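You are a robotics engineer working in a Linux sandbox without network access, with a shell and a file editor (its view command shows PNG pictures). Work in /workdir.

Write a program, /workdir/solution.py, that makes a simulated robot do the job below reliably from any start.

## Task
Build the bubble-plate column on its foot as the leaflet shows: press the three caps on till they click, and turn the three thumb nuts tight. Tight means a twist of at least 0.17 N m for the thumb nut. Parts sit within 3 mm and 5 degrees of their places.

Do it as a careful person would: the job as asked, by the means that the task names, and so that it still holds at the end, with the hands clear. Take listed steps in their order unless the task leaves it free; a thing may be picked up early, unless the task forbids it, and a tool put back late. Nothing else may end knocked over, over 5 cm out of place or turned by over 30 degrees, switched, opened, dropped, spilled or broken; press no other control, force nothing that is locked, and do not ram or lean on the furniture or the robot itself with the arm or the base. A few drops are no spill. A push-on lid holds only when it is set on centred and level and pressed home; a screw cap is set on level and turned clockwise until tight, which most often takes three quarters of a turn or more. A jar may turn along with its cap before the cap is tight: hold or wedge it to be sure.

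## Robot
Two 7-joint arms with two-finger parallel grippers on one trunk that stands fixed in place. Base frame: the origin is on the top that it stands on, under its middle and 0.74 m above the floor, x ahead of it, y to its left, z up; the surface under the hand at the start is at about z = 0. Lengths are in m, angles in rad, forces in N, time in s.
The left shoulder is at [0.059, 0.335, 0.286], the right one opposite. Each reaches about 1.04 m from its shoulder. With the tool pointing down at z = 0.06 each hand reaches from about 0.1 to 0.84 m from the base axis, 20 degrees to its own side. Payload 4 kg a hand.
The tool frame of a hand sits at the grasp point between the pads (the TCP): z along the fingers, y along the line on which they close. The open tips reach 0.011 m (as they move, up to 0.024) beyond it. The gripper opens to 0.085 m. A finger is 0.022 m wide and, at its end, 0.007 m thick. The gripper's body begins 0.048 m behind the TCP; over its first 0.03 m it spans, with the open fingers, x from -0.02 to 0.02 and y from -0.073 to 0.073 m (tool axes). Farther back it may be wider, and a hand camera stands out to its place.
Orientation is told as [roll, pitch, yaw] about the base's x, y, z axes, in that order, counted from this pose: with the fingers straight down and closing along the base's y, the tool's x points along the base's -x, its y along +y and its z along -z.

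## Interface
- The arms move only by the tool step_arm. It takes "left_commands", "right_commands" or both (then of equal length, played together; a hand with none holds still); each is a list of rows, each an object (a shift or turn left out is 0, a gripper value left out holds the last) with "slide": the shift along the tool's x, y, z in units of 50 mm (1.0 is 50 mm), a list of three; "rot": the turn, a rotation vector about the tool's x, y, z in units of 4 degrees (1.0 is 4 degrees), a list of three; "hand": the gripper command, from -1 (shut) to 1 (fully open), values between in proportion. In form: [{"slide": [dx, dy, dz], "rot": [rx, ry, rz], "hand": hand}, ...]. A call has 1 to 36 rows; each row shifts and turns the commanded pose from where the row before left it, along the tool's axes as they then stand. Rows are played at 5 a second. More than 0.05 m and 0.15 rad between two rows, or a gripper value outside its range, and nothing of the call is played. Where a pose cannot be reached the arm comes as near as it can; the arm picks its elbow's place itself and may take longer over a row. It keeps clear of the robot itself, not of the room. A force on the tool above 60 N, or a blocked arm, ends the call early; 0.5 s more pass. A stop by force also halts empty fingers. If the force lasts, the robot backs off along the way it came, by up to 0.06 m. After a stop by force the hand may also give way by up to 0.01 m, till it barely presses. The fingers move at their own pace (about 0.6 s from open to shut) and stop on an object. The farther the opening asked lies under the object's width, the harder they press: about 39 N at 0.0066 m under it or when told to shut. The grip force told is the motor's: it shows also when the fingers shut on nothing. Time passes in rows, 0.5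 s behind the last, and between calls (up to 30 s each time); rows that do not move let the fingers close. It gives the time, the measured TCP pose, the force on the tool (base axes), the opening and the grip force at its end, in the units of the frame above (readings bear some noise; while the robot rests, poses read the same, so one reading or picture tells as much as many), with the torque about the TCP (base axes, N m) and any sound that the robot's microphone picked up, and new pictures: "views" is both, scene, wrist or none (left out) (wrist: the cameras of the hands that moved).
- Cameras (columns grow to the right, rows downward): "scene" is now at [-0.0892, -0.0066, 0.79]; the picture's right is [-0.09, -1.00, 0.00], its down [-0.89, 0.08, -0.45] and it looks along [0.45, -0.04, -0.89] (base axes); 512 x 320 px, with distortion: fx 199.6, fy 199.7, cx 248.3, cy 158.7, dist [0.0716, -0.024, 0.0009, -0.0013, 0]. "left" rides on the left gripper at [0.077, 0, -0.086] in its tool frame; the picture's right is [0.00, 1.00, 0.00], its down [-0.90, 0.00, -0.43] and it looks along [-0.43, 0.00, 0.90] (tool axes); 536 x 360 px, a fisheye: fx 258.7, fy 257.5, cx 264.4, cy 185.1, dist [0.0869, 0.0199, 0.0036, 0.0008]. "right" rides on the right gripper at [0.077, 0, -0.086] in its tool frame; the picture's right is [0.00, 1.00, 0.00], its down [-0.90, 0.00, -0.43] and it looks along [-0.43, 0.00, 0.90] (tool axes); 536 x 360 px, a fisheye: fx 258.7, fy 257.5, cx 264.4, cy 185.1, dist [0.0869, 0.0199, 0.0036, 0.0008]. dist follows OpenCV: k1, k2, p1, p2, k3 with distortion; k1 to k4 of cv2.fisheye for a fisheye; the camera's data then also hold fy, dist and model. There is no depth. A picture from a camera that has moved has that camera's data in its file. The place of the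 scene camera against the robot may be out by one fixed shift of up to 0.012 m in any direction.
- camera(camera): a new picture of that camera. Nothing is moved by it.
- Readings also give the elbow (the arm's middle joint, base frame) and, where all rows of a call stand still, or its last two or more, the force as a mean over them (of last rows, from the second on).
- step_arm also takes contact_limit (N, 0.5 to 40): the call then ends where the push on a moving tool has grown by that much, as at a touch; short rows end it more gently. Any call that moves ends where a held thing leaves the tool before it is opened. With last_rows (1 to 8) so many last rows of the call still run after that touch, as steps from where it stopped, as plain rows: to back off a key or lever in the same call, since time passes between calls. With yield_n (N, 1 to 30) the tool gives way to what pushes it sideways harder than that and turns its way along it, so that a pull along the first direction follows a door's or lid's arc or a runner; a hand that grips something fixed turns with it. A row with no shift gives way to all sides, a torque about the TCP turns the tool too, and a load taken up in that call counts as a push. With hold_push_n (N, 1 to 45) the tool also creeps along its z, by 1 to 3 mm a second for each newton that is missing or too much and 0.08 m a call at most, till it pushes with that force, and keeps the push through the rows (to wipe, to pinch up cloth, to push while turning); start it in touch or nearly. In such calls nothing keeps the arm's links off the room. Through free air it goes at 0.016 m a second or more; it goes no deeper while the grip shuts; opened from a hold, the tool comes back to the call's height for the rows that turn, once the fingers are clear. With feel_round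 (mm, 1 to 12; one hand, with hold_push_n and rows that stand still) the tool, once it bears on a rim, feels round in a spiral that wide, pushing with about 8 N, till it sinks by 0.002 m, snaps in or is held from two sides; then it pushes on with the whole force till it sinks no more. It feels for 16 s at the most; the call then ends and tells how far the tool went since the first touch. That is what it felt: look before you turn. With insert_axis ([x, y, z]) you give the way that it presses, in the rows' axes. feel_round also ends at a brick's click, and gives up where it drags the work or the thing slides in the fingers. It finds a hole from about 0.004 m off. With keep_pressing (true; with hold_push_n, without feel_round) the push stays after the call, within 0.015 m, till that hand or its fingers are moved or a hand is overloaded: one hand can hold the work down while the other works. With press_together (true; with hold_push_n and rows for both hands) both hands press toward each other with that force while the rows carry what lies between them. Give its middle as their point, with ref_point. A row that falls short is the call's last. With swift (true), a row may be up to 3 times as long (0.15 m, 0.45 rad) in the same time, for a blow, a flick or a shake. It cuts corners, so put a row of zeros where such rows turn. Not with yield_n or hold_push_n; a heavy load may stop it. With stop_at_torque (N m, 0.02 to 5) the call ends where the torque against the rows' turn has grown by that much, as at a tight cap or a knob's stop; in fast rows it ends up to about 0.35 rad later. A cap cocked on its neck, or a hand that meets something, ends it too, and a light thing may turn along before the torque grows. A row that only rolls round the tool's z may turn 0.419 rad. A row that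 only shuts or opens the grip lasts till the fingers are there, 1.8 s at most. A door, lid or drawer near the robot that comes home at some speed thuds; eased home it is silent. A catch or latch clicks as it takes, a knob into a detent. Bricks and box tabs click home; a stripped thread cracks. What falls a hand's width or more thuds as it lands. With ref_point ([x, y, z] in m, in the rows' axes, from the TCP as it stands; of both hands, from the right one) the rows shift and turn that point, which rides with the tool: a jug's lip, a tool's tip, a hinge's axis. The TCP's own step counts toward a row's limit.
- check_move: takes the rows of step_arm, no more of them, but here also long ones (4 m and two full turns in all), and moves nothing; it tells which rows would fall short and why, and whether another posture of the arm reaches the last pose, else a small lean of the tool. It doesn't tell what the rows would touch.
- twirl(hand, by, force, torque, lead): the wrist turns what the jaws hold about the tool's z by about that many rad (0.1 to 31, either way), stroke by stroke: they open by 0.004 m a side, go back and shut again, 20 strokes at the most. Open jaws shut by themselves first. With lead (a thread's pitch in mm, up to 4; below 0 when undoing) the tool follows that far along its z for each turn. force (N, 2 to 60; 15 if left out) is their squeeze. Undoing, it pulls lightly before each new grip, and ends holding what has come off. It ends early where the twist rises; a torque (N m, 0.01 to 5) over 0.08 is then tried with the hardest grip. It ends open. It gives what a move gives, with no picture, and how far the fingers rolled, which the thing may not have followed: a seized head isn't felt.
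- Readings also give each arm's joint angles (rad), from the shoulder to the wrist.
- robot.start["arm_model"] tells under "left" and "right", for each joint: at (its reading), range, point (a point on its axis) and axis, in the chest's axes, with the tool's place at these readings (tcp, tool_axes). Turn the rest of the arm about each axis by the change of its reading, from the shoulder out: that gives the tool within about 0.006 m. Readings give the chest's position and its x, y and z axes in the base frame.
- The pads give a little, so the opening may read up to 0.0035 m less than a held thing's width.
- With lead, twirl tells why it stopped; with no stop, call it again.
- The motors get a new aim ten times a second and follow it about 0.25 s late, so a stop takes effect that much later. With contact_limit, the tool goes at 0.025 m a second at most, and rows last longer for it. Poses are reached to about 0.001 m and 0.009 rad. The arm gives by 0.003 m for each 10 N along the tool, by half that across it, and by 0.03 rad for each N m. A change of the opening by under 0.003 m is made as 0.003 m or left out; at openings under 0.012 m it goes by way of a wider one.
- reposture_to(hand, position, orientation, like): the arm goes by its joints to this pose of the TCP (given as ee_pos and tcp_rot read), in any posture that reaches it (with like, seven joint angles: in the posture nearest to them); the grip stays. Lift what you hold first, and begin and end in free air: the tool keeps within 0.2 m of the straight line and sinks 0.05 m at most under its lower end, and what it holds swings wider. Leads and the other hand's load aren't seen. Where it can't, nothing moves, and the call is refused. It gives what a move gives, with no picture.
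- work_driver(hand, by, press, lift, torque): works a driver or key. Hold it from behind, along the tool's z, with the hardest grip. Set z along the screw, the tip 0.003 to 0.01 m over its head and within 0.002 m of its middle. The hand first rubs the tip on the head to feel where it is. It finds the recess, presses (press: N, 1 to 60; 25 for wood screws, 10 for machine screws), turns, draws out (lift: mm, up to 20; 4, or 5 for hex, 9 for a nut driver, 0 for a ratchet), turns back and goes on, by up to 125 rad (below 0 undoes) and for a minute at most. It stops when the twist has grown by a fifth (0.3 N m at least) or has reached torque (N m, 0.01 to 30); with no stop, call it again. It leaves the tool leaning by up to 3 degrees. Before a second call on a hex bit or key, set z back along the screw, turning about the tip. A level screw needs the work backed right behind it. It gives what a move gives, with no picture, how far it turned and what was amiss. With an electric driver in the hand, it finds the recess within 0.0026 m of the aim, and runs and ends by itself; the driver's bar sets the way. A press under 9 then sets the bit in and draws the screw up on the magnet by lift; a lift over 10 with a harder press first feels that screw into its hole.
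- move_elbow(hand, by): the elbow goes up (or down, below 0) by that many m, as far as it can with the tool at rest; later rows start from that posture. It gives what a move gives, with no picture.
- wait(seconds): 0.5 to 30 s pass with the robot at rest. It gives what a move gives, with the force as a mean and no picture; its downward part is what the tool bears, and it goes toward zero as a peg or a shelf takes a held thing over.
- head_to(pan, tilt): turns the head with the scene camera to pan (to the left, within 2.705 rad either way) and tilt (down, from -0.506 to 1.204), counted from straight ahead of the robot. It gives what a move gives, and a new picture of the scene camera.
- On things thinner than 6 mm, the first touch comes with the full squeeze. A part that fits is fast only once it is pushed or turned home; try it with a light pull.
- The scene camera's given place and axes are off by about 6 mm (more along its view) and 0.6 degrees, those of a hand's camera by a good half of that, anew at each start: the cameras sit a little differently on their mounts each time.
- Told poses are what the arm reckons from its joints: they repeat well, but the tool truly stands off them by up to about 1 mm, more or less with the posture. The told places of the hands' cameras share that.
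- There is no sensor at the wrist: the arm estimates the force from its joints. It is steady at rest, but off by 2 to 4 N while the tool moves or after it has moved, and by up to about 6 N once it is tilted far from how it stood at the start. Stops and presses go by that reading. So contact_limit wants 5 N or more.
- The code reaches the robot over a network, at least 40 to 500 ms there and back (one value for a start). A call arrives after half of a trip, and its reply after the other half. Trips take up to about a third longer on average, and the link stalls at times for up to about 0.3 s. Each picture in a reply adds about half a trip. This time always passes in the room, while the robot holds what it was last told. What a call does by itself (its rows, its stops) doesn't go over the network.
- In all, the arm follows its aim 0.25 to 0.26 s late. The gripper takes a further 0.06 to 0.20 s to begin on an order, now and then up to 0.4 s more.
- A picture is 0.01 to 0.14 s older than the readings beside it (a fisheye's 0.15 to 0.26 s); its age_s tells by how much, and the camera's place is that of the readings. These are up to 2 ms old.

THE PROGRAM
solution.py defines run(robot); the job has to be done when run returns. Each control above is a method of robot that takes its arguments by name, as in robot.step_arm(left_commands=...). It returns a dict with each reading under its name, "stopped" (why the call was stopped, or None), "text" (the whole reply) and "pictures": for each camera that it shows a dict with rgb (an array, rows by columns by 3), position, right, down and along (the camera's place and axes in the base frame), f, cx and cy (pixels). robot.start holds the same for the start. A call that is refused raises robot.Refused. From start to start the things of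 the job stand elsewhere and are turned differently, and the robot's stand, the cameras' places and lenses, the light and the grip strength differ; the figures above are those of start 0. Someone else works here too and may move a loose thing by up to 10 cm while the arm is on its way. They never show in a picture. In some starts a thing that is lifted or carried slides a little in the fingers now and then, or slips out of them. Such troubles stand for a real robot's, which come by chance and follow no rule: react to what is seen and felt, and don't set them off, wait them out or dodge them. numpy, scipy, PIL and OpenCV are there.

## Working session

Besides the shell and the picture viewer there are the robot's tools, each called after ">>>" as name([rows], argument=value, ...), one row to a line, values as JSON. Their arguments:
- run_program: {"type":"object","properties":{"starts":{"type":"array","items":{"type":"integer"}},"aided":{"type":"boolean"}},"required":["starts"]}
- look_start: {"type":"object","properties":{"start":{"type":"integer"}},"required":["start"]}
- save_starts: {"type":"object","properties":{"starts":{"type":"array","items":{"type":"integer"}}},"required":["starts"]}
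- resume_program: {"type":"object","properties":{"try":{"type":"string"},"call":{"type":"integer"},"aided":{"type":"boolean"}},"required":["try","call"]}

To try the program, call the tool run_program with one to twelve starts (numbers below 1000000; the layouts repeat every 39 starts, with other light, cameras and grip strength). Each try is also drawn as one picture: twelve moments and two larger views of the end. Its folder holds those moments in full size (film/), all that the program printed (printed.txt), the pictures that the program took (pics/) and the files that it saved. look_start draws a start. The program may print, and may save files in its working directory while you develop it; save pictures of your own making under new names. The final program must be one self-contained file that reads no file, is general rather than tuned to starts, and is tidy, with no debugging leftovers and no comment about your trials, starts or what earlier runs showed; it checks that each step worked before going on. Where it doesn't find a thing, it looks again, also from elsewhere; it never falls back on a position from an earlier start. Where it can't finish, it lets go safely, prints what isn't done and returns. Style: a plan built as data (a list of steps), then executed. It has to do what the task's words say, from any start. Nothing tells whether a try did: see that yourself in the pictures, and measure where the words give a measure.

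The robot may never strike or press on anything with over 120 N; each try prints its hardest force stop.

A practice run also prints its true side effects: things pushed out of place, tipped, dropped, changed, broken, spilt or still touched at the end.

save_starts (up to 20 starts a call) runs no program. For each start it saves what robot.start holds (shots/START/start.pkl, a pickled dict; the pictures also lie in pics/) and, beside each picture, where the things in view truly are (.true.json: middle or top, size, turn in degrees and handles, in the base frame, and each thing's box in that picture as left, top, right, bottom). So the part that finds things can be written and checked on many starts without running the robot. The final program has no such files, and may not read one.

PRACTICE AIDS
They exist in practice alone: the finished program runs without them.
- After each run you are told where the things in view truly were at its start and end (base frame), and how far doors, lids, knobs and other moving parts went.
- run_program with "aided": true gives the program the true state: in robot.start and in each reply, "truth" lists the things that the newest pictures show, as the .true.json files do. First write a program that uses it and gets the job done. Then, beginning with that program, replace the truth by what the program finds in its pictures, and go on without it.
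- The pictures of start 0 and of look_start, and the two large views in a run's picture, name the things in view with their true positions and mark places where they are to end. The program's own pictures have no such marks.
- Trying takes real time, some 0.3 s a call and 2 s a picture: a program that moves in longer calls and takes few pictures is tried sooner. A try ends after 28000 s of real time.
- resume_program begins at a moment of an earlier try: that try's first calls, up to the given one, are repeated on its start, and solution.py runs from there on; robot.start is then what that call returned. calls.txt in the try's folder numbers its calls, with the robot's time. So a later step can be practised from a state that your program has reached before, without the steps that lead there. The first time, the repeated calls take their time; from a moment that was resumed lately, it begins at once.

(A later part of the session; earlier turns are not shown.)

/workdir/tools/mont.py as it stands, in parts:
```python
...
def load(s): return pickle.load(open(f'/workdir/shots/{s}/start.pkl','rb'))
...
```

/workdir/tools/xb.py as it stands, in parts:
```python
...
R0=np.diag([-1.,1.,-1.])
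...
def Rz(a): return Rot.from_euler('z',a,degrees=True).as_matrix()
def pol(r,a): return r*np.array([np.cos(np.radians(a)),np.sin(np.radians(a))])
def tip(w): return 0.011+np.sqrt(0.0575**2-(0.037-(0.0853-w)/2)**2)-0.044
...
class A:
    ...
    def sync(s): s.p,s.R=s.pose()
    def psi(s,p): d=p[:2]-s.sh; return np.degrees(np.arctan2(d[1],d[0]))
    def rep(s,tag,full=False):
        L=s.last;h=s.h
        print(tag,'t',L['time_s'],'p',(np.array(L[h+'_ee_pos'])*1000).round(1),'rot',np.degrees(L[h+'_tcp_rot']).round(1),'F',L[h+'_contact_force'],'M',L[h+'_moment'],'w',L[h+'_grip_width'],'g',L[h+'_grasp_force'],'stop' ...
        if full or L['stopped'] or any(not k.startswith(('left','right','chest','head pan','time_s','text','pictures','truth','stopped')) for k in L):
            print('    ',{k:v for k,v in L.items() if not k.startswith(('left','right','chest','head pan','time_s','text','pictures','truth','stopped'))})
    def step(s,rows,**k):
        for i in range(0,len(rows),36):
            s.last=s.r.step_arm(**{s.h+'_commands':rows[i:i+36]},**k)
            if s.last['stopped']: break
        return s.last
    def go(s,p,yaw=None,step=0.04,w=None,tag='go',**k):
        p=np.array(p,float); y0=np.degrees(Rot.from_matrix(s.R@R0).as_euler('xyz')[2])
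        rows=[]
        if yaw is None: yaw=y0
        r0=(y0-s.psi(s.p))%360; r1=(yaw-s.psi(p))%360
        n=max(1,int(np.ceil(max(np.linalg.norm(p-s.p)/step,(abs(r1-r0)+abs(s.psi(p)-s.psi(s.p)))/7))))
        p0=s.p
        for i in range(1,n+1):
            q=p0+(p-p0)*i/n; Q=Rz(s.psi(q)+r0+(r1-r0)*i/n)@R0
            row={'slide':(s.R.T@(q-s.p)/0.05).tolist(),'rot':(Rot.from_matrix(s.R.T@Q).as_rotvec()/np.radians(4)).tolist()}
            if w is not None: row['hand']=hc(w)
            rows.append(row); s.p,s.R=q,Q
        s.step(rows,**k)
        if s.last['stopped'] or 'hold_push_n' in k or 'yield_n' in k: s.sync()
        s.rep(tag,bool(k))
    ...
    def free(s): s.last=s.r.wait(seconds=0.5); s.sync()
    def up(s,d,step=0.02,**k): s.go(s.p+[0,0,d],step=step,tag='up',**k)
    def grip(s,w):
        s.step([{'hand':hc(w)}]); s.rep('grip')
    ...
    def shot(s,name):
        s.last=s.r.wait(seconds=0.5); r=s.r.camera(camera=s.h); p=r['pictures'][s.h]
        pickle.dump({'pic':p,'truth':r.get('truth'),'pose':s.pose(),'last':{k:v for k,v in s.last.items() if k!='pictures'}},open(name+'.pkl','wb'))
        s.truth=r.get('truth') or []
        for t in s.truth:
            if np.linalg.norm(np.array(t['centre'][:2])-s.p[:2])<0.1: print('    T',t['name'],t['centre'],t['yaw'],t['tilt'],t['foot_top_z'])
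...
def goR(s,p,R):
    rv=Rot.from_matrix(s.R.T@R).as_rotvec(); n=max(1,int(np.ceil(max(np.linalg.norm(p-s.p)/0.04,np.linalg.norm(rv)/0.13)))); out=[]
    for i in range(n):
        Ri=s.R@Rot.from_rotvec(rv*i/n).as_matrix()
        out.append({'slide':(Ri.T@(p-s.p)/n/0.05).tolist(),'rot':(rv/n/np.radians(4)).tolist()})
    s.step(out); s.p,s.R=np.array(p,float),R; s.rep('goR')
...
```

```bash
cd /workdir; python - <<'E'
import pickle,numpy as np
d=pickle.load(open('shots/25/start.pkl','rb'))
import pprint
pprint.pprint(d['arm_model'],width=200)
for k in d:
    if k not in('pictures','arm_model','text'): print(k,d[k])
for f in ('a','n2','m0','m3'):
    L=pickle.load(open(f'runs/018_start25/{f}.pkl','rb'))['last']; print(f,L['right_joint angles'],L['right_ee_pos'],L['right_tcp_rot'])
for f in ('t0','t5','t7'):
    L=pickle.load(open(f'runs/017_start25/{f}.pkl','rb'))['last']; print(f,L['right_joint angles'],L['right_ee_pos'],L['right_tcp_rot'])
for f in ('k2','n1','n3'):
    L=pickle.load(open(f'runs/016_start25/{f}.pkl','rb'))['last']; print(f,L['right_joint angles'],L['right_ee_pos'],L['right_tcp_rot'])
E
```

```text
{'left': {'at': [0.40945, 0.67893, -0.34872, 0.91892, 0.2166, 1.57376, 2.45777],
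          'axis': [[0.0, 0.0, -1.0], [0.3981, 0.9174, 0.0], [0.5761, -0.25, 0.7782], [0.618, 0.7563, -0.2146], [0.7747, -0.6323, 0.003], [0.6323, 0.7748, 0.0003], [0.0002, 0.0002, -1.0]],
          'point': [[0.06, 0.33, -0.1283], [0.0621, 0.3349, 0.0], [0.1859, 0.2882, 0.1638], [0.3031, 0.2308, 0.3289], [0.4607, 0.0942, 0.3308], [0.5426, 0.0271, 0.3312], [0.5426, 0.027, 0.1637]],
          'range': [[-3.05433, 3.05433], [-2.19911, 2.19911], [-3.05433, 3.05433], [0.03491, 2.53073], [-3.05433, 3.05433], [-2.04204, 2.04204], [-3.05433, 3.05433]],
          'slides': [False, False, False, False, False, False, False],
          'tcp': [0.5426, 0.027, 0.0217],
          'tool_axes': [[-1.0, 0.0007, -0.0002], [0.0007, 1.0, 0.0002], [0.0002, 0.0002, -1.0]]},
 'right': {'at': [0.59341, 0.525, 1.29102, 1.46817, -0.50388, 1.5214, -2.45847],
           'axis': [[0.0, 0.0, 1.0], [-0.5592, 0.829, 0.0], [-0.4155, -0.2803, -0.8653], [0.5351, 0.694, -0.4817], [-0.7742, 0.631, 0.049], [0.6318, 0.7752, 0.0006], [-0.0008, -0.0002, 1.0]],
           'point': [[0.06, -0.33, -0.1283], [0.063, -0.3345, 0.0], [0.154, -0.2808, 0.1821], [0.2448, -0.2174, 0.3611], [0.4096, -0.3445, 0.3478], [0.4917, -0.4112, 0.3426], [0.492, -0.411, 0.1751]],
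           'range': [[-3.05433, 3.05433], [-2.19911, 2.19911], [-3.05433, 3.05433], [0.03491, 2.53073], [-3.05433, 3.05433], [-2.04204, 2.04204], [-3.05433, 3.05433]],
           'slides': [False, False, False, False, False, False, False],
           'tcp': [0.4921, -0.411, 0.0331],
           'tool_axes': [[-1.0, 0.0007, -0.0008], [0.0007, 1.0, 0.0002], [0.0008, 0.0002, -1.0]]}}
stopped None
time_s 0.0
left_ee_pos [0.5426, 0.0269, 0.3072]
left_tcp_rot [0.0, 0.0, 0.0]
left_contact_force [0.0, 0.0, 0.0]
left_moment [0.0, 0.0, 0.0]
left_grip_width 0.0851
left_grasp_force 0.1
left_joint angles [0.41, 0.679, -0.349, 0.92, 0.216, 1.574, 2.457]
left_elbow [0.3031, 0.231, 0.6151]
right_ee_pos [0.492, -0.411, 0.319]
right_tcp_rot [0.0, 0.0, -0.002]
right_contact_force [0.0, 0.0, 0.0]
right_moment [0.0, 0.0, 0.0]
right_grip_width 0.0851
right_grasp_force 0.1
right_joint angles [0.593, 0.525, 1.292, 1.468, -0.504, 1.522, -2.459]
right_elbow [0.245, -0.217, 0.6471]
chest position [0.0, 0.0001, 0.2859]
chest axes [[1.0, -0.0002, 0.0], [0.0002, 1.0, 0.0], [0.0, 0.0, 1.0]]
head pan, tilt [-0.262, 1.107]
a [1.751, 0.808, 1.506, 1.977, -0.855, 1.246, -3.065] [0.3131, -0.0467, 0.1586] [-0.009, -0.003, -0.002]
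n2 [1.52, 1.047, 2.328, 2.41, -0.689, 1.597, -2.705] [0.2403, -0.2427, 0.1867] [0.007, -0.002, -0.677]
m0 [1.08, 1.15, 2.599, 2.272, -0.513, 1.901, -3.063] [0.2417, -0.2984, 0.2471] [-0.011, -0.009, -1.555]
m3 [1.218, 0.843, 2.817, 2.091, -0.241, 1.848, -3.063] [0.1708, -0.3447, 0.3422] [-0.011, -0.009, -1.555]
t0 [1.531, 0.468, 0.953, 1.981, -0.475, 0.923, -2.431] [0.3129, -0.047, 0.1602] [-0.005, -0.007, 1.046]
t5 [1.503, 0.478, 0.909, 1.972, -0.454, 0.922, -2.426] [0.3131, -0.047, 0.1543] [-0.01, 0.014, 1.079]
t7 [1.285, 0.36, 0.572, 1.948, -0.23, 0.885, -1.44] [0.3157, -0.0446, 0.1729] [-0.016, 0.014, 2.299]
k2 [0.621, 0.463, -0.346, 1.74, 0.182, 0.972, -1.031] [0.3396, 0.0006, 0.1769] [0.0, -0.003, -3.136]
n1 [-0.024, 0.11, -0.126, 2.021, 0.012, 1.009, -0.108] [0.3702, -0.3001, 0.2278] [-0.004, 0.002, 3.14]
n3 [0.469, 0.401, -0.496, 1.939, 0.255, 0.859, -0.052] [0.3128, -0.0473, 0.1612] [0.007, 0.002, -2.095]
```

```bash
cd /workdir; python - <<'E'
s=open('tools/xb.py').read()
s=s.replace("r0=(y0-s.psi(s.p))%360;","e=180+np.degrees(s.last[s.h+'_joint angles'][6])*(1 if s.h=='right' else -1); r0=(y0-s.psi(s.p)-e+180)%360-180+e;")
s=s.replace("'M',L[h+'_moment'],","'q',np.round(L[h+'_joint angles'],2),")
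open('tools/xb.py','w').write(s)
E
cat > /tmp/body.py <<'E'
F=np.array([0.340,0])
def tw(R,by,name,**k):
    while by>0.1:
        R.last=R.r.twirl(hand=R.h,by=by,lead=1.0,**k); R.rep('twirl',True); R.sync(); by-=R.last['fingers rolled']
        if R.last['stopped']: break
    R.shot(name)
def run(robot):
    R=A(robot,'right')
    R.go(R.p,350)
    tw(R,2*np.pi*4.6,'a'); R.up(0.08); R.free()
    c=np.array([0.401,-0.402]); w=0.024; yaw=180
    R.go(R.p,230)
    R.go([*c,0.22],yaw,w=0.045); R.go([*c,0.07])
    R.go([*c,0.005+tip(w)],step=0.01,contact_limit=8); R.grip(0); R.up(0.2)
    t=F+pol(0.054,0); yaw=180
    R.go([*t,0.22],yaw); R.go([*t,0.139+0.005+tip(w)]); R.shot('n2')
    R.up(-0.012,step=0.001,contact_limit=5); R.shot('n3')
    tw(R,2*np.pi*4.6,'b'); R.up(0.08); R.free(); R.go(R.p,230)
    c=np.array([0.241,-0.428]); yaw=153
    R.go([*c,0.25],yaw,w=0.045)
    Q=Rz(yaw)@R0@Rot.from_euler('y',-12,degrees=True).as_matrix(); print(Q[:,2])
    p=np.array([*c,0.011])-Q[:,2]*(tip(w)-0.006)
    goR(R,p+[0,0,0.05],Q); R.shot('m0'); goR(R,p,Q); R.grip(0); goR(R,p+[0,0,0.2],Q); R.shot('m1')
    t=F+pol(0.054,120); p=np.array([*t,0.139+0.011])-Q[:,2]*(tip(w)-0.006)
    goR(R,p+[0,0,0.04],Q); goR(R,p,Q); R.shot('m2')
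    R.step([{'slide':(Q.T@[0,0,-0.001]/0.05).tolist()}]*12,contact_limit=5); R.sync(); R.rep('down'); R.shot('m3')
    R.grip(0.04); goR(R,p+[0,0,0.04],Q); R.free(); goR(R,np.array([*t,0.2]),Rz(180)@R0); R.shot('m4')
    R.go([*t,0.133+0.005+tip(w)],step=0.01,contact_limit=6)
    tw(R,2*np.pi*4.6,'c')
E
cat tools/xb.py /tmp/body.py > solution.py
```

```text
(no output)
```

>>> resume_program(try="runs/016_start25", call=283, aided=true)

```text
start 25: the program crashed; ended at 580 s after 27 calls; force stops 0; side effects: none; picture: runs/019_start25/film.png
truly, at the start (base frame, m): bubble plate middle [0.359, 0.15, 0.027], turned -73.0 degrees; overflow pipe middle [0.244, 0.279, 0.024], turned 130.0 degrees; sight glass middle [0.169, -0.031, 0.035], turned -169.0 degrees; red gasket middle [0.226, -0.218, 0.005], turned -104.0 degrees; brass flange middle [0.384, -0.187, 0.018], turned 74.0 degrees; bubble cap middle [0.27, 0.334, 0.011], turned -28.0 degrees; bubble cap middle [0.175, 0.098, 0.011], turned -64.0 degrees; bubble cap middle [0.49, 0.0, 0.011], turned -110.0 degrees; thumb nut middle [0.241, -0.428, 0.008], turned -14.0 degrees; thumb nut middle [0.372, -0.3, 0.008], turned -169.0 degrees; thumb nut middle [0.401, -0.402, 0.008], turned -123.0 degrees; leaflet middle [0.663, 0.0, 0.133], turned -90.0 degrees; plate rest middle [0.359, 0.15, 0.009], turned -88.0 degrees; peg block middle [0.38, 0.32, 0.015], turned -90.0 degrees
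truly, at the end (base frame, m): bubble plate middle [0.34, 0.0, 0.057], turned -90.0 degrees; overflow pipe middle [0.34, 0.001, 0.057], turned -176.0 degrees; sight glass middle [0.34, 0.0, 0.086], turned -169.0 degrees; brass flange middle [0.34, 0.0, 0.142], turned 30.0 degrees; bubble cap middle [0.35, 0.018, 0.062], turned -62.0 degrees; bubble cap middle [0.35, -0.017, 0.062], turned -41.0 degrees; bubble cap middle [0.32, 0.0, 0.062], turned -158.0 degrees; thumb nut middle [0.241, -0.428, 0.008], turned -14.0 degrees; thumb nut middle [0.313, -0.047, 0.137], turned 133.0 degrees; thumb nut middle [0.355, -0.338, 0.008], turned -122.0 degrees; plate rest middle [0.359, 0.15, 0.009], turned -88.0 degrees; leaflet middle [0.663, 0.0, 0.133], turned -90.0 degrees; peg block middle [0.38, 0.32, 0.015], turned -90.0 degrees
 [  0.    0.1 179.8] F [-0.2, -0.8, 0.9] q [ 1.19  0.58  0.63  1.67 -0.39  1.02 -0.43] w 0.0 g 33.0 stop stopped in row 13 (right hand): the force on the tool changed by as much as was asked; the commanded pose now lies on the row's line, as far along as the tool got
     {}
    T bubble plate [0.34, 0.0, 0.057] -90.0 0 [0.048, 0.067]
    T overflow pipe [0.34, 0.001, 0.057] -176.0 0 [0.033, 0.081]
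    T sight glass [0.34, 0.0, 0.086] -169.0 0 [0.051, 0.121]
    T brass flange [0.34, 0.0, 0.142] 30.0 0 [0.124, 0.16]
    T bubble cap [0.35, 0.018, 0.062] -62.0 0 [0.051, 0.073]
    T bubble cap [0.35, -0.017, 0.062] -41.0 0 [0.051, 0.073]
    T bubble cap [0.32, 0.0, 0.062] -158.0 0 [0.051, 0.073]
twirl t 574.0 p [394.1  -0.5 160. ] rot [  0.    0.1 179.8] F [-0.1, -0.8, 0.9] q [ 1.19  0.58  0.63  1.67 -0.39  1.02 -0.43] w 0.0 g 33.2 stop the jaws are shut, and hold nothing
     {'fingers rolled': 0.0, 'strokes': 0}
    T bubble plate [0.34, 0.0, 0.057] -90.0 0 [0.048, 0.067]
    T overflow pipe [0.34, 0.001, 0.057] -176.0 0 [0.033, 0.081]
    T sight glass [0.34, 0.0, 0.086] -169.0 0 [0.051, 0.121]
    T brass flange [0.34, 0.0, 0.142] 30.0 0 [0.124, 0.16]
    T bubble cap [0.35, 0.018, 0.062] -62.0 0 [0.051, 0.073]
    T bubble cap [0.35, -0.017, 0.062] -41.0 0 [0.051, 0.073]
    T bubble cap [0.32, 0.0, 0.062] -158.0 0 [0.051, 0.073]
up t 576.5 p [394.   -0.3 240.1] rot [  0.    0.2 179.9] F [-0.8, -0.4, -0.6] q [ 1.21  0.48  0.66  1.54 -0.3   1.23 -0.5 ] w 0.0 g 33.8 stop None
go t 579.7 p [393.8  -0.4 240.2] rot [  -0.2   -0.1 -129.8] F [0.4, 1.3, -0.5] q [ 1.07  0.45  0.45  1.53 -0.21  1.21  0.29] w 0.0 g 34.0 stop None
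Traceback (most recent call last):
  File "solution.py", line 95, in run
    R.go([*c,0.25],yaw,w=0.045)
    ~~~~^^^^^^^^^^^^^^^^^^^^^^^
  File "solution.py", line 40, in go
    s.step(rows,**k)
    ~~~~~~^^^^^^^^^^
  File "solution.py", line 25, in step
    s.last=s.r.step_arm(**{s.h+'_commands':rows[i:i+36]},**k)
           ~~~~~~~~~~~~^^^^^^^^^^^^^^^^^^^^^^^^^^^^^^^^^^^^^^
Refused: row 9 steps farther than a row can; nothing moved
```

```bash
cd /workdir; cut -c1-250 runs/019_start25/printed.txt | grep -v "T bubble\|T overflow\|{}\|T sight\|T red" | head -62; tail -2 runs/019_start25/calls.txt
```

```text
go t 423.1 p [312.4 -47.  161.5] rot [  0.1   0.2 -10. ] F [1.2, -0.7, -0.6] q [ 0.14  0.56 -1.    1.93  0.57  0.97  1.55] w 0.0236 g 41.9 stop None
twirl t 486.5 p [313.2 -46.6 157.9] rot [-0.1 -0.9 39.5] F [-1.0, -0.7, 0.6] q [ 1.19  0.37  0.46  1.98 -0.22  0.83 -3.07] w 0.0355 g 0.0 stop None
     {'fingers rolled': 17.977, 'strokes': 6}
twirl t 544.4 p [312.8 -46.8 155.7] rot [ -1.    0.  133.5] F [-0.7, -1.1, -0.6] q [ 1.37  0.4   0.71  1.99 -0.35  0.85 -1.28] w 0.0355 g 0.1 stop None
     {'fingers rolled': 10.926, 'strokes': 5}
    T brass flange [0.34, 0.0, 0.142] 30.0 0 [0.124, 0.16]
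    T thumb nut [0.313, -0.047, 0.137] 133.0 0 [0.129, 0.145]
up t 547.1 p [312.6 -47.2 236.3] rot [  0.    0.  133.5] F [-0.8, -2.4, -1.1] q [ 1.43  0.28  0.76  1.84 -0.22  1.1  -1.41] w 0.0355 g 0.0 stop None
go t 551.5 p [312.7 -46.8 236. ] rot [   0.2    0.  -129.9] F [-1.1, 0.0, -0.4] q [ 1.17  0.25  0.41  1.83 -0.11  1.09  0.15] w 0.0355 g 0.1 stop None
go t 554.3 p [ 399.6 -402.2  219. ] rot [ -0.1   0.1 179.8] F [0.2, -0.9, -0.7] q [ 0.49  0.25  0.87  1.96 -0.22  1.02  0.47] w 0.0456 g 0.0 stop None
go t 555.6 p [ 400.5 -402.2   69.5] rot [  0.   -0.1 179.9] F [-1.7, -1.0, 1.3] q [ 0.25  0.55  0.63  2.17 -0.59  0.59  0.81] w 0.0456 g 0.1 stop None
go t 557.8 p [ 400.5 -401.8   27.8] rot [  0.    0.  179.9] F [-1.7, -1.2, 1.4] q [ 0.15  0.64  0.5   2.2  -0.7   0.46  0.91] w 0.0456 g 0.1 stop None
grip t 559.0 p [ 400.3 -402.    28.8] rot [  0.    0.1 179.9] F [-1.4, -1.3, 0.8] q [ 0.15  0.64  0.5   2.2  -0.7   0.46  0.91] w 0.0 g 34.0 stop None
up t 561.5 p [ 400.  -401.8  229.1] rot [  0.    0.2 179.9] F [-1.3, -1.0, -1.1] q [ 0.52  0.23  0.9   1.95 -0.21  1.05  0.46] w 0.0 g 34.0 stop None
go t 565.5 p [394.    0.3 220.6] rot [  0.2   0.1 179.8] F [-1.2, -2.0, -0.6] q [ 1.2   0.5   0.65  1.57 -0.32  1.18 -0.49] w 0.0 g 33.9 stop None
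go t 566.4 p [393.9  -0.5 168.3] rot [  0.1   0.1 179.8] F [-0.9, -1.3, 0.1] q [ 1.19  0.57  0.64  1.66 -0.38  1.04 -0.44] w 0.0 g 34.1 stop None
    T brass flange [0.34, 0.0, 0.142] 30.0 0 [0.124, 0.16]
up t 570.8 p [394.   -0.5 160. ] rot [  0.    0.1 179.8] F [-0.2, -0.8, 0.9] q [ 1.19  0.58  0.63  1.67 -0.39  1.02 -0.43] w 0.0 g 33.0 stop stopped in row 13 (right hand): the force on the tool changed by as much as was asked; the commanded pose now
    T brass flange [0.34, 0.0, 0.142] 30.0 0 [0.124, 0.16]
twirl t 574.0 p [394.1  -0.5 160. ] rot [  0.    0.1 179.8] F [-0.1, -0.8, 0.9] q [ 1.19  0.58  0.63  1.67 -0.39  1.02 -0.43] w 0.0 g 33.2 stop the jaws are shut, and hold nothing
     {'fingers rolled': 0.0, 'strokes': 0}
    T brass flange [0.34, 0.0, 0.142] 30.0 0 [0.124, 0.16]
up t 576.5 p [394.   -0.3 240.1] rot [  0.    0.2 179.9] F [-0.8, -0.4, -0.6] q [ 1.21  0.48  0.66  1.54 -0.3   1.23 -0.5 ] w 0.0 g 33.8 stop None
go t 579.7 p [393.8  -0.4 240.2] rot [  -0.2   -0.1 -129.8] F [0.4, 1.3, -0.5] q [ 1.07  0.45  0.45  1.53 -0.21  1.21  0.29] w 0.0 g 34.0 stop None
Traceback (most recent call last):
  File "solution.py", line 95, in run
    R.go([*c,0.25],yaw,w=0.045)
    ~~~~^^^^^^^^^^^^^^^^^^^^^^^
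  File "solution.py", line 40, in go
    s.step(rows,**k)
    ~~~~~~^^^^^^^^^^
  File "solution.py", line 25, in step
    s.last=s.r.step_arm(**{s.h+'_commands':rows[i:i+36]},**k)
           ~~~~~~~~~~~~^^^^^^^^^^^^^^^^^^^^^^^^^^^^^^^^^^^^^^
Refused: row 9 steps farther than a row can; nothing moved
308 577.5 s wait
309 579.7 s step_arm
```

```bash
cd /workdir; sed -i 's|abs(s.psi(p)-s.psi(s.p)))/7)|abs(s.psi(p)-s.psi(s.p)))/5)|' tools/xb.py; sed -n 1,12p runs/019_start25/calls.txt; cat > /tmp/body.py <<'E'
F=np.array([0.340,0])
def tw(R,by,name,**k):
    while by>0.1:
        R.last=R.r.twirl(hand=R.h,by=by,lead=1.0,**k); R.rep('twirl',True); R.sync(); by-=R.last['fingers rolled']
        if R.last['stopped']: break
    R.shot(name)
def run(robot):
    R=A(robot,'right')
    R.up(0.08); R.free()
    c=np.array([0.401,-0.402]); w=0.024; yaw=180
    R.go(R.p,230); R.last=robot.move_elbow(hand='right',by=0.2); R.rep('elbow',True)
    R.go([*c,0.22],yaw,w=0.045); R.shot('x0'); R.go([*c,0.15]); R.shot('x1'); R.go([*c,0.1]); R.shot('x2');  R.go([*c,0.07]); R.shot('x3')
    c=np.array([0.355,-0.338]); R.go([*c,0.07])
    R.go([*c,0.005+tip(w)],step=0.01,contact_limit=8); R.grip(0); R.up(0.2)
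    t=F+pol(0.054,0); yaw=180
    R.go([*t,0.22],yaw); R.go([*t,0.139+0.005+tip(w)]); R.shot('n2')
    R.up(-0.012,step=0.001,contact_limit=5); R.shot('n3')
    tw(R,2*np.pi*4.6,'b'); R.up(0.08); R.free(); R.go(R.p,230); R.last=robot.move_elbow(hand='right',by=0.2); R.rep('elbow',True)
    c=np.array([0.241,-0.428]); yaw=153
    R.go([*c,0.25],yaw,w=0.045)
    Q=Rz(yaw)@R0@Rot.from_euler('y',-12,degrees=True).as_matrix(); print(Q[:,2])
    p=np.array([*c,0.011])-Q[:,2]*(tip(w)-0.006)
    goR(R,p+[0,0,0.05],Q); R.shot('m0'); goR(R,p,Q); R.grip(0); goR(R,p+[0,0,0.2],Q); R.shot('m1')
    t=F+pol(0.054,120); p=np.array([*t,0.139+0.011])-Q[:,2]*(tip(w)-0.006)
    goR(R,p+[0,0,0.04],Q); goR(R,p,Q); R.shot('m2')
    R.step([{'slide':(Q.T@[0,0,-0.001]/0.05).tolist()}]*12,contact_limit=5); R.sync(); R.rep('down'); R.shot('m3')
    R.grip(0.04); goR(R,p+[0,0,0.04],Q); R.free(); goR(R,np.array([*t,0.2]),Rz(180)@R0); R.shot('m4')
    R.go([*t,0.133+0.005+tip(w)],step=0.01,contact_limit=6)
    tw(R,2*np.pi*4.6,'c')
E
cat tools/xb.py /tmp/body.py > solution.py
```

```text
1 6.8 s step_arm
2 11.3 s step_arm
3 12.9 s step_arm
4 13.9 s wait
5 14.7 s step_arm
6 15.7 s wait
7 16.5 s step_arm
8 17.5 s wait
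9 18.3 s step_arm
10 19.4 s wait
11 20.1 s step_arm
12 21.2 s wait
```

```bash
cd /workdir; sed -n 282,292p runs/019_start25/calls.txt
```

```text
282 418.3 s step_arm
283 419.4 s wait
284 423.1 s step_arm
285 486.5 s twirl
286 544.4 s twirl
287 545.4 s wait
288 545.5 s camera
289 547.1 s step_arm
290 548.1 s wait
291 551.5 s step_arm
292 554.3 s step_arm
```

>>> resume_program(try="runs/019_start25", call=287, aided=true)

```text
start 25: the program ran to its end; ended at 887 s after 63 calls; force stops 0; side effects: none; picture: runs/020_start25/film.png
truly, at the start (base frame, m): bubble plate middle [0.359, 0.15, 0.027], turned -73.0 degrees; overflow pipe middle [0.244, 0.279, 0.024], turned 130.0 degrees; sight glass middle [0.169, -0.031, 0.035], turned -169.0 degrees; red gasket middle [0.226, -0.218, 0.005], turned -104.0 degrees; brass flange middle [0.384, -0.187, 0.018], turned 74.0 degrees; bubble cap middle [0.27, 0.334, 0.011], turned -28.0 degrees; bubble cap middle [0.175, 0.098, 0.011], turned -64.0 degrees; bubble cap middle [0.49, 0.0, 0.011], turned -110.0 degrees; thumb nut middle [0.241, -0.428, 0.008], turned -14.0 degrees; thumb nut middle [0.372, -0.3, 0.008], turned -169.0 degrees; thumb nut middle [0.401, -0.402, 0.008], turned -123.0 degrees; leaflet middle [0.663, 0.0, 0.133], turned -90.0 degrees; plate rest middle [0.359, 0.15, 0.009], turned -88.0 degrees; peg block middle [0.38, 0.32, 0.015], turned -90.0 degrees
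truly, at the end (base frame, m): bubble plate middle [0.34, 0.0, 0.057], turned -90.0 degrees; overflow pipe middle [0.34, 0.001, 0.057], turned -176.0 degrees; sight glass middle [0.34, 0.0, 0.086], turned -169.0 degrees; brass flange middle [0.34, 0.0, 0.142], turned 30.0 degrees; bubble cap middle [0.35, 0.018, 0.062], turned -62.0 degrees; bubble cap middle [0.35, -0.017, 0.062], turned -41.0 degrees; bubble cap middle [0.32, 0.0, 0.062], turned -158.0 degrees; thumb nut middle [0.313, 0.047, 0.137], turned 136.0 degrees; thumb nut middle [0.313, -0.047, 0.137], turned 133.0 degrees; plate rest middle [0.359, 0.15, 0.009], turned -88.0 degrees; peg block middle [0.38, 0.32, 0.015], turned -90.0 degrees; leaflet middle [0.663, 0.0, 0.133], turned -90.0 degrees
, -0.047, 0.137] 133.0 0 [0.129, 0.145]
    T thumb nut [0.394, 0.0, 0.137] 24.0 0 [0.129, 0.145]
grip t 742.5 p [316.4  45.3 162.6] rot [  0.  -12.1 152.9] F [-0.5, -0.1, 0.2] q [ 1.    0.53  0.26  1.68 -0.38  1.05 -1.04] w 0.0401 g 0.0 stop None
goR t 743.7 p [317.   45.  207.9] rot [ -0.1 -12.1 152.9] F [0.1, -0.2, 0.0] q [ 1.01  0.48  0.27  1.61 -0.35  1.17 -1.08] w 0.0401 g 0.1 stop None
goR t 746.3 p [312.4  47.2 199.6] rot [  0.1   0.3 179.9] F [0.2, -0.7, 0.1] q [ 1.13  0.44  0.22  1.65 -0.1   1.05 -0.89] w 0.0401 g 0.1 stop None
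    T bubble plate [0.34, 0.0, 0.057] -90.0 0 [0.048, 0.067]
    T overflow pipe [0.34, 0.001, 0.057] -176.0 0 [0.033, 0.081]
    T sight glass [0.34, 0.0, 0.086] -169.0 0 [0.051, 0.121]
    T brass flange [0.34, 0.0, 0.142] 30.0 0 [0.124, 0.16]
    T bubble cap [0.35, 0.018, 0.062] -62.0 0 [0.051, 0.073]
    T bubble cap [0.35, -0.017, 0.062] -41.0 0 [0.051, 0.073]
    T bubble cap [0.32, 0.0, 0.062] -158.0 0 [0.051, 0.073]
    T thumb nut [0.313, 0.047, 0.141] -14.0 0 [0.133, 0.149]
    T thumb nut [0.313, -0.047, 0.137] 133.0 0 [0.129, 0.145]
    T thumb nut [0.394, 0.0, 0.137] 24.0 0 [0.129, 0.145]
go t 749.5 p [313.1  47.  161.8] rot [  0.2   0.3 179.9] F [-1.1, -0.1, 1.7] q [ 1.12  0.5   0.21  1.71 -0.12  0.95 -0.87] w 0.0401 g 0.0 stop None
     {}
twirl t 813.1 p [313.1  46.8 159. ] rot [ 0.6  0.2 20.2] F [-0.1, -1.6, 0.3] q [ 1.68  0.75  1.2   1.74 -0.77  1.2  -3.05] w 0.0369 g 0.1 stop None
     {'fingers rolled': 15.359, 'strokes': 6}
twirl t 872.9 p [313.9  46.9 155.6] rot [ 0.5  0.  20.3] F [0.6, -1.0, 0.6] q [ 1.68  0.75  1.18  1.74 -0.76  1.18 -3.06] w 0.0369 g 0.0 stop None
     {'fingers rolled': 12.566, 'strokes': 5}
twirl t 885.6 p [313.2  46.7 156.6] rot [ 0.5 -0.3 25.2] F [1.0, -0.8, -0.7] q [ 1.63  0.68  1.06  1.75 -0.67  1.11 -3.06] w 0.0359 g 0.1 stop None
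     {'fingers rolled': 0.977, 'strokes': 1}
    T bubble plate [0.34, 0.0, 0.057] -90.0 0 [0.048, 0.067]
    T overflow pipe [0.34, 0.001, 0.057] -176.0 0 [0.033, 0.081]
    T sight glass [0.34, 0.0, 0.086] -169.0 0 [0.051, 0.121]
    T brass flange [0.34, 0.0, 0.142] 30.0 0 [0.124, 0.16]
    T bubble cap [0.35, 0.018, 0.062] -62.0 0 [0.051, 0.073]
    T bubble cap [0.35, -0.017, 0.062] -41.0 0 [0.051, 0.073]
    T bubble cap [0.32, 0.0, 0.062] -158.0 0 [0.051, 0.073]
    T thumb nut [0.313, 0.047, 0.137] 136.0 0 [0.129, 0.145]
    T thumb nut [0.313, -0.047, 0.137] 133.0 0 [0.129, 0.145]
    T thumb nut [0.394, 0.0, 0.137] 24.0 0 [0.129, 0.145]
```

```bash
cd /workdir; cut -c1-200 runs/020_start25/printed.txt | grep -v "T bubble\|T overflow\|{}\|T sight\|T red" | head -72; tail -2 runs/020_start25/calls.txt
```

```text
up t 547.0 p [312.6 -46.4 236.4] rot [  0.    0.  133.5] F [-1.2, -2.0, -1.3] q [ 1.43  0.29  0.76  1.84 -0.22  1.1  -1.41] w 0.0355 g 0.1 stop None
go t 552.6 p [312.5 -46.6 235.9] rot [   0.2    0.  -129.8] F [-1.5, -0.7, -0.6] q [ 1.18  0.25  0.42  1.83 -0.11  1.08  0.16] w 0.0355 g 0.0 stop None
elbow t 553.4 p [312.5 -46.6 235.9] rot [   0.2    0.  -129.9] F [-1.6, -0.8, -0.4] q [ 1.18  0.25  0.42  1.83 -0.11  1.08  0.16] w 0.0355 g 0.0 stop None
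go t 556.8 p [ 401.3 -402.6  219.6] rot [ -0.3  -0.1 179.8] F [-0.4, 1.1, 1.0] q [ 0.49  0.25  0.87  1.96 -0.23  1.03  0.48] w 0.0456 g 0.0 stop None
    T thumb nut [0.401, -0.402, 0.008] -123.0 0 [0.0, 0.016]
go t 558.9 p [ 400.4 -402.5  149.7] rot [ -0.2  -0.2 179.9] F [0.1, -0.4, 0.9] q [ 0.39  0.38  0.78  2.08 -0.37  0.83  0.62] w 0.0456 g 0.0 stop None
    T thumb nut [0.401, -0.402, 0.008] -123.0 0 [0.0, 0.016]
go t 561.0 p [ 400.8 -402.1   99.4] rot [ -0.1  -0.2 179.9] F [0.3, -1.0, 0.5] q [ 0.31  0.49  0.71  2.14 -0.51  0.68  0.74] w 0.0456 g 0.1 stop None
    T thumb nut [0.401, -0.402, 0.008] -123.0 0 [0.0, 0.016]
go t 562.9 p [ 400.3 -402.5   70.2] rot [ -0.1  -0.2 179.9] F [-1.1, -0.2, -0.7] q [ 0.25  0.55  0.64  2.17 -0.59  0.6   0.81] w 0.0456 g 0.2 stop None
    T thumb nut [0.355, -0.338, 0.008] -122.0 0 [0.0, 0.016]
go t 565.8 p [ 354.8 -337.9   70.2] rot [ -0.2   0.  179.9] F [-0.7, -2.4, -0.9] q [ 0.46  0.48  0.65  2.34 -0.62  0.5   0.7 ] w 0.0456 g 0.0 stop None
go t 568.0 p [ 354.5 -338.1   29.1] rot [ -0.1  -0.1 179.9] F [-0.3, -1.4, 1.6] q [ 0.3   0.58  0.45  2.36 -0.8   0.35  0.85] w 0.0456 g 0.0 stop None
grip t 569.2 p [ 354.3 -338.2   29.1] rot [ -0.1  -0.1 179.9] F [0.0, -1.1, 1.6] q [ 0.3   0.58  0.45  2.36 -0.8   0.35  0.85] w 0.0236 g 42.0 stop None
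up t 571.7 p [ 354.5 -338.1  229.1] rot [ -0.2  -0.1 179.9] F [1.0, -1.2, -1.1] q [ 0.83  0.07  0.94  2.09 -0.07  1.02  0.14] w 0.0236 g 42.0 stop None
go t 576.2 p [393.7  -0.  220. ] rot [  -0.1    0.2 -179.7] F [-2.2, -0.6, -1.1] q [ 1.23  0.51  0.69  1.58 -0.34  1.18 -0.46] w 0.0236 g 41.5 stop None
go t 577.3 p [394.   -0.6 168.4] rot [  -0.1    0.1 -180. ] F [-0.4, -0.6, 0.9] q [ 1.21  0.57  0.67  1.66 -0.4   1.04 -0.41] w 0.0236 g 42.1 stop None
    T brass flange [0.34, 0.0, 0.142] 30.0 0 [0.124, 0.16]
    T thumb nut [0.395, -0.001, 0.147] -122.0 0 [0.139, 0.155]
up t 581.0 p [393.5  -0.1 162.7] rot [  0.    0.1 179.8] F [0.1, 0.8, 1.3] q [ 1.21  0.58  0.67  1.67 -0.41  1.03 -0.41] w 0.0236 g 42.1 stop stopped in row 10 (right hand): the force on the tool chan
    T brass flange [0.34, 0.0, 0.142] 30.0 0 [0.124, 0.16]
    T thumb nut [0.394, 0.0, 0.141] -121.0 0 [0.133, 0.149]
twirl t 643.5 p [394.1  -0.3 160.3] rot [ 0.7 -0.2 10.1] F [0.3, -1.6, 0.0] q [ 1.46  0.76  1.17  1.69 -0.76  1.21 -3.06] w 0.0355 g 0.1 stop None
     {'fingers rolled': 15.533, 'strokes': 6}
twirl t 711.4 p [394.7  -0.8 158.4] rot [ -0.9  -0.3 143.9] F [-0.9, -1.5, 0.2] q [ 1.06  0.54  0.44  1.68 -0.28  0.96 -1.15] w 0.0355 g 0.2 stop None
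     {'fingers rolled': 13.369, 'strokes': 6}
    T brass flange [0.34, 0.0, 0.142] 30.0 0 [0.124, 0.16]
    T thumb nut [0.313, -0.047, 0.137] 133.0 0 [0.129, 0.145]
    T thumb nut [0.394, 0.0, 0.137] 24.0 0 [0.129, 0.145]
up t 713.9 p [394.3  -1.3 238.6] rot [ -0.1   0.  143.9] F [-0.8, -0.9, -1.1] q [ 1.08  0.45  0.46  1.54 -0.21  1.2  -1.21] w 0.0355 g 0.1 stop None
go t 719.1 p [394.   -0.7 237.8] rot [   0.1    0.  -129.9] F [-0.2, -2.0, -0.3] q [ 0.86  0.44  0.13  1.53 -0.06  1.18  0.15] w 0.0355 g 0.0 stop None
elbow t 720.0 p [394.   -0.6 238.1] rot [   0.     0.1 -130. ] F [-0.1, -2.0, 0.0] q [ 0.86  0.44  0.13  1.53 -0.06  1.18  0.15] w 0.0355 g 0.1 stop None
go t 723.7 p [ 239.4 -428.2  250.3] rot [ -0.2   0.1 152.5] F [-0.1, 0.2, 0.8] q [ 0.27 -0.26  0.61  2.23  0.16  1.13 -0.22] w 0.0448 g 0.0 stop None
[-0.1853  0.0944 -0.9781]
goR t 725.3 p [ 242.7 -429.5   79.2] rot [  0.  -12.4 153. ] F [0.8, -1.4, 0.5] q [ 0.03  0.45  0.68  2.4  -0.41  0.65  0.52] w 0.0448 g 0.1 stop None
    T thumb nut [0.241, -0.428, 0.008] -14.0 0 [0.0, 0.016]
goR t 727.4 p [ 242.9 -428.9   28.9] rot [  0.  -12.3 153. ] F [1.7, -0.7, 1.0] q [-0.12  0.6   0.5   2.44 -0.6   0.46  0.68] w 0.0448 g 0.0 stop None
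grip t 728.5 p [ 242.8 -429.    29.1] rot [ -0.1 -12.2 153. ] F [1.4, -0.6, 0.7] q [-0.13  0.6   0.5   2.44 -0.6   0.46  0.68] w 0.0243 g 41.5 stop None
goR t 730.1 p [ 243.8 -429.7  229.4] rot [ -0.1 -12.  153. ] F [-0.5, -0.9, 0.0] q [0.29 0.01 0.81 2.15 0.   1.19 0.05] w 0.0243 g 42.0 stop None
    T thumb nut [0.242, -0.429, 0.208] -14.0 0 [0.2, 0.216]
goR t 735.1 p [316.7  44.7 208.4] rot [ -0.1 -12.1 152.9] F [0.6, -1.4, -1.3] q [ 1.    0.47  0.25  1.61 -0.34  1.17 -1.09] w 0.0243 g 42.5 stop None
goR t 736.9 p [316.1  45.6 169.4] rot [ -0.1 -12.  152.9] F [-0.5, -0.9, -0.9] q [ 0.99  0.52  0.24  1.67 -0.36  1.06 -1.06] w 0.0243 g 41.4 stop None
    T brass flange [0.34, 0.0, 0.142] 30.0 0 [0.124, 0.16]
    T thumb nut [0.314, 0.047, 0.148] -14.0 0 [0.14, 0.156]
    T thumb nut [0.313, -0.047, 0.137] 133.0 0 [0.129, 0.145]
    T thumb nut [0.394, 0.0, 0.137] 24.0 0 [0.129, 0.145]
down t 740.5 p [315.3  45.8 162.8] rot [  0.  -12.1 152.9] F [-0.1, -0.4, 0.7] q [ 1.01  0.53  0.26  1.68 -0.38  1.05 -1.04] w 0.0243 g 41.6 stop stopped in row 9 (right hand): the force on the tool c
    T brass flange [0.34, 0.0, 0.142] 30.0 0 [0.124, 0.16]
    T thumb nut [0.313, 0.047, 0.141] -14.0 0 [0.133, 0.149]
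    T thumb nut [0.313, -0.047, 0.137] 133.0 0 [0.129, 0.145]
    T thumb nut [0.394, 0.0, 0.137] 24.0 0 [0.129, 0.145]
grip t 742.5 p [316.4  45.3 162.6] rot [  0.  -12.1 152.9] F [-0.5, -0.1, 0.2] q [ 1.    0.53  0.26  1.68 -0.38  1.05 -1.04] w 0.0401 g 0.0 stop None
goR t 743.7 p [317.   45.  207.9] rot [ -0.1 -12.1 152.9] F [0.1, -0.2, 0.0] q [ 1.01  0.48  0.27  1.61 -0.35  1.17 -1.08] w 0.0401 g 0.1 stop None
goR t 746.3 p [312.4  47.2 199.6] rot [  0.1   0.3 179.9] F [0.2, -0.7, 0.1] q [ 1.13  0.44  0.22  1.65 -0.1   1.05 -0.89] w 0.0401 g 0.1 stop None
    T brass flange [0.34, 0.0, 0.142] 30.0 0 [0.124, 0.16]
    T thumb nut [0.313, 0.047, 0.141] -14.0 0 [0.133, 0.149]
    T thumb nut [0.313, -0.047, 0.137] 133.0 0 [0.129, 0.145]
    T thumb nut [0.394, 0.0, 0.137] 24.0 0 [0.129, 0.145]
go t 749.5 p [313.1  47.  161.8] rot [  0.2   0.3 179.9] F [-1.1, -0.1, 1.7] q [ 1.12  0.5   0.21  1.71 -0.12  0.95 -0.87] w 0.0401 g 0.0 stop None
twirl t 813.1 p [313.1  46.8 159. ] rot [ 0.6  0.2 20.2] F [-0.1, -1.6, 0.3] q [ 1.68  0.75  1.2   1.74 -0.77  1.2  -3.05] w 0.0369 g 0.1 stop None
     {'fingers rolled': 15.359, 'strokes': 6}
twirl t 872.9 p [313.9  46.9 155.6] rot [ 0.5  0.  20.3] F [0.6, -1.0, 0.6] q [ 1.68  0.75  1.18  1.74 -0.76  1.18 -3.06] w 0.0369 g 0.0 stop None
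     {'fingers rolled': 12.566, 'strokes': 5}
twirl t 885.6 p [313.2  46.7 156.6] rot [ 0.5 -0.3 25.2] F [1.0, -0.8, -0.7] q [ 1.63  0.68  1.06  1.75 -0.67  1.11 -3.06] w 0.0359 g 0.1 stop None
     {'fingers rolled': 0.977, 'strokes': 1}
    T brass flange [0.34, 0.0, 0.142] 30.0 0 [0.124, 0.16]
    T thumb nut [0.313, 0.047, 0.137] 136.0 0 [0.129, 0.145]
    T thumb nut [0.313, -0.047, 0.137] 133.0 0 [0.129, 0.145]
    T thumb nut [0.394, 0.0, 0.137] 24.0 0 [0.129, 0.145]
349 886.7 s wait
350 886.7 s camera
```

```bash
cd /workdir; cat > /tmp/body.py <<'E'
F=np.array([0.340,0])
def run(robot):
    R=A(robot,'right'); w=0.024
    R.up(0.05); R.free()
    for rnd in range(4):
        for a in (120,240,0):
            t=F+pol(0.054,a)
            R.go([*t,0.2],300,w=0.04); R.go([*t,0.128+0.005+tip(w)],step=0.01,contact_limit=6)
            R.last=robot.twirl(hand='right',by=2.5,lead=1.0,torque=0.25); R.rep('twirl',True); R.sync(); 
            print('   M',R.last['right_moment'])
            R.up(0.05); R.free()
        R.shot('r%d'%rnd)
E
cat tools/xb.py /tmp/body.py > solution.py
```

```text
(no output)
```

>>> resume_program(try="runs/020_start25", call=349, aided=true)

```text
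start 25: the program ran to its end; ended at 1167 s after 71 calls; force stops 0; side effects: none; picture: runs/021_start25/film.png
truly, at the start (base frame, m): bubble plate middle [0.359, 0.15, 0.027], turned -73.0 degrees; overflow pipe middle [0.244, 0.279, 0.024], turned 130.0 degrees; sight glass middle [0.169, -0.031, 0.035], turned -169.0 degrees; red gasket middle [0.226, -0.218, 0.005], turned -104.0 degrees; brass flange middle [0.384, -0.187, 0.018], turned 74.0 degrees; bubble cap middle [0.27, 0.334, 0.011], turned -28.0 degrees; bubble cap middle [0.175, 0.098, 0.011], turned -64.0 degrees; bubble cap middle [0.49, 0.0, 0.011], turned -110.0 degrees; thumb nut middle [0.241, -0.428, 0.008], turned -14.0 degrees; thumb nut middle [0.372, -0.3, 0.008], turned -169.0 degrees; thumb nut middle [0.401, -0.402, 0.008], turned -123.0 degrees; leaflet middle [0.663, 0.0, 0.133], turned -90.0 degrees; plate rest middle [0.359, 0.15, 0.009], turned -88.0 degrees; peg block middle [0.38, 0.32, 0.015], turned -90.0 degrees
truly, at the end (base frame, m): bubble plate middle [0.34, 0.0, 0.057], turned -90.0 degrees; overflow pipe middle [0.34, 0.001, 0.057], turned -176.0 degrees; sight glass middle [0.34, 0.0, 0.085], turned -169.0 degrees; brass flange middle [0.34, 0.0, 0.141], turned 30.0 degrees; bubble cap middle [0.35, 0.018, 0.062], turned -62.0 degrees; bubble cap middle [0.35, -0.017, 0.062], turned -41.0 degrees; bubble cap middle [0.32, 0.0, 0.062], turned -158.0 degrees; thumb nut middle [0.313, 0.047, 0.135], turned -78.0 degrees; thumb nut middle [0.313, -0.047, 0.135], turned -113.0 degrees; thumb nut middle [0.394, 0.0, 0.135], turned -145.0 degrees; plate rest middle [0.359, 0.15, 0.009], turned -88.0 degrees; leaflet middle [0.663,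 0.0, 0.133], turned -90.0 degrees; peg block middle [0.38, 0.32, 0.015], turned -90.0 degrees
 {}
twirl t 1107.3 p [313.4  46.9 156.3] rot [   0.2   -0.2 -138.8] F [-0.1, -1.7, -0.7] q [ 0.89  0.51 -0.13  1.7   0.08  0.93 -0.33] w 0.0369 g 0.1 stop the twist at the wrist rose to the torque asked for
     {'fingers rolled': 1.92, 'strokes': 3}
   M [0.19, -0.05, -0.22]
up t 1108.7 p [313.7  46.6 207.1] rot [   0.2   -0.1 -138.9] F [-1.3, -1.1, -0.3] q [ 0.88  0.45 -0.14  1.63  0.07  1.08 -0.32] w 0.0369 g 0.0 stop None
go t 1114.1 p [313.2 -47.  198.5] rot [  0.3   0.3 -59.8] F [-0.8, 0.4, -1.8] q [ 0.48  0.33 -0.47  1.88  0.18  0.96  1.08] w 0.0395 g 0.1 stop None
go t 1116.3 p [312.5 -46.3 154.9] rot [  0.2   0.3 -59.9] F [0.5, -0.2, 1.1] q [ 0.5   0.4  -0.44  1.95  0.22  0.83  1.03] w 0.0395 g 0.0 stop None
     {}
twirl t 1135.9 p [313.2 -46.8 154.2] rot [ -0.3   0.1 153.6] F [0.2, -0.7, 0.7] q [ 0.96  0.36  0.16  1.97 -0.08  0.81 -1.22] w 0.0355 g 0.1 stop the twist at the wrist rose to the torque asked for
     {'fingers rolled': 2.339, 'strokes': 3}
   M [0.06, -0.21, -0.16]
up t 1137.1 p [313.1 -46.9 204.8] rot [ -0.4   0.2 153.6] F [0.7, -0.8, -1.1] q [ 0.97  0.28  0.17  1.89 -0.05  0.97 -1.24] w 0.0355 g 0.1 stop None
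go t 1144.9 p [394.8  -0.6 200.5] rot [ -0.3  -0.2 -60.1] F [-1.5, -0.8, -0.8] q [ 0.53  0.52 -0.38  1.57  0.21  1.1   1.13] w 0.0405 g 0.0 stop None
go t 1147.1 p [394.3  -0.4 157.5] rot [ -0.4  -0.2 -60.2] F [-0.9, -1.6, 2.6] q [ 0.54  0.57 -0.36  1.64  0.23  0.98  1.11] w 0.0405 g 0.1 stop None
     {}
twirl t 1163.3 p [394.3  -0.1 157.5] rot [  -0.3   -0.2 -114.5] F [-1.7, -0.2, -0.3] q [ 0.68  0.54 -0.15  1.65  0.09  0.96  0.29] w 0.0369 g 0.0 stop the twist at the wrist rose to the torque asked for
     {'fingers rolled': 1.553, 'strokes': 3}
   M [0.04, -0.41, -0.01]
up t 1164.5 p [394.2  -0.2 208.3] rot [  -0.2   -0.1 -114.5] F [-1.4, -0.8, -3.6] q [ 0.67  0.48 -0.16  1.57  0.08  1.1   0.3 ] w 0.0369 g 0.1 stop None
    T bubble plate [0.34, 0.0, 0.057] -90.0 0 [0.048, 0.067]
    T overflow pipe [0.34, 0.001, 0.057] -176.0 0 [0.033, 0.081]
    T sight glass [0.34, 0.0, 0.085] -169.0 0 [0.05, 0.121]
    T brass flange [0.34, 0.0, 0.141] 30.0 0 [0.123, 0.159]
    T bubble cap [0.35, 0.018, 0.062] -62.0 0 [0.051, 0.073]
    T bubble cap [0.35, -0.017, 0.062] -41.0 0 [0.051, 0.073]
    T bubble cap [0.32, 0.0, 0.062] -158.0 0 [0.051, 0.073]
    T thumb nut [0.313, 0.047, 0.135] -78.0 0 [0.127, 0.143]
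    T thumb nut [0.313, -0.047, 0.135] -113.0 0 [0.127, 0.143]
    T thumb nut [0.394, 0.0, 0.135] -145.0 0 [0.127, 0.143]
```

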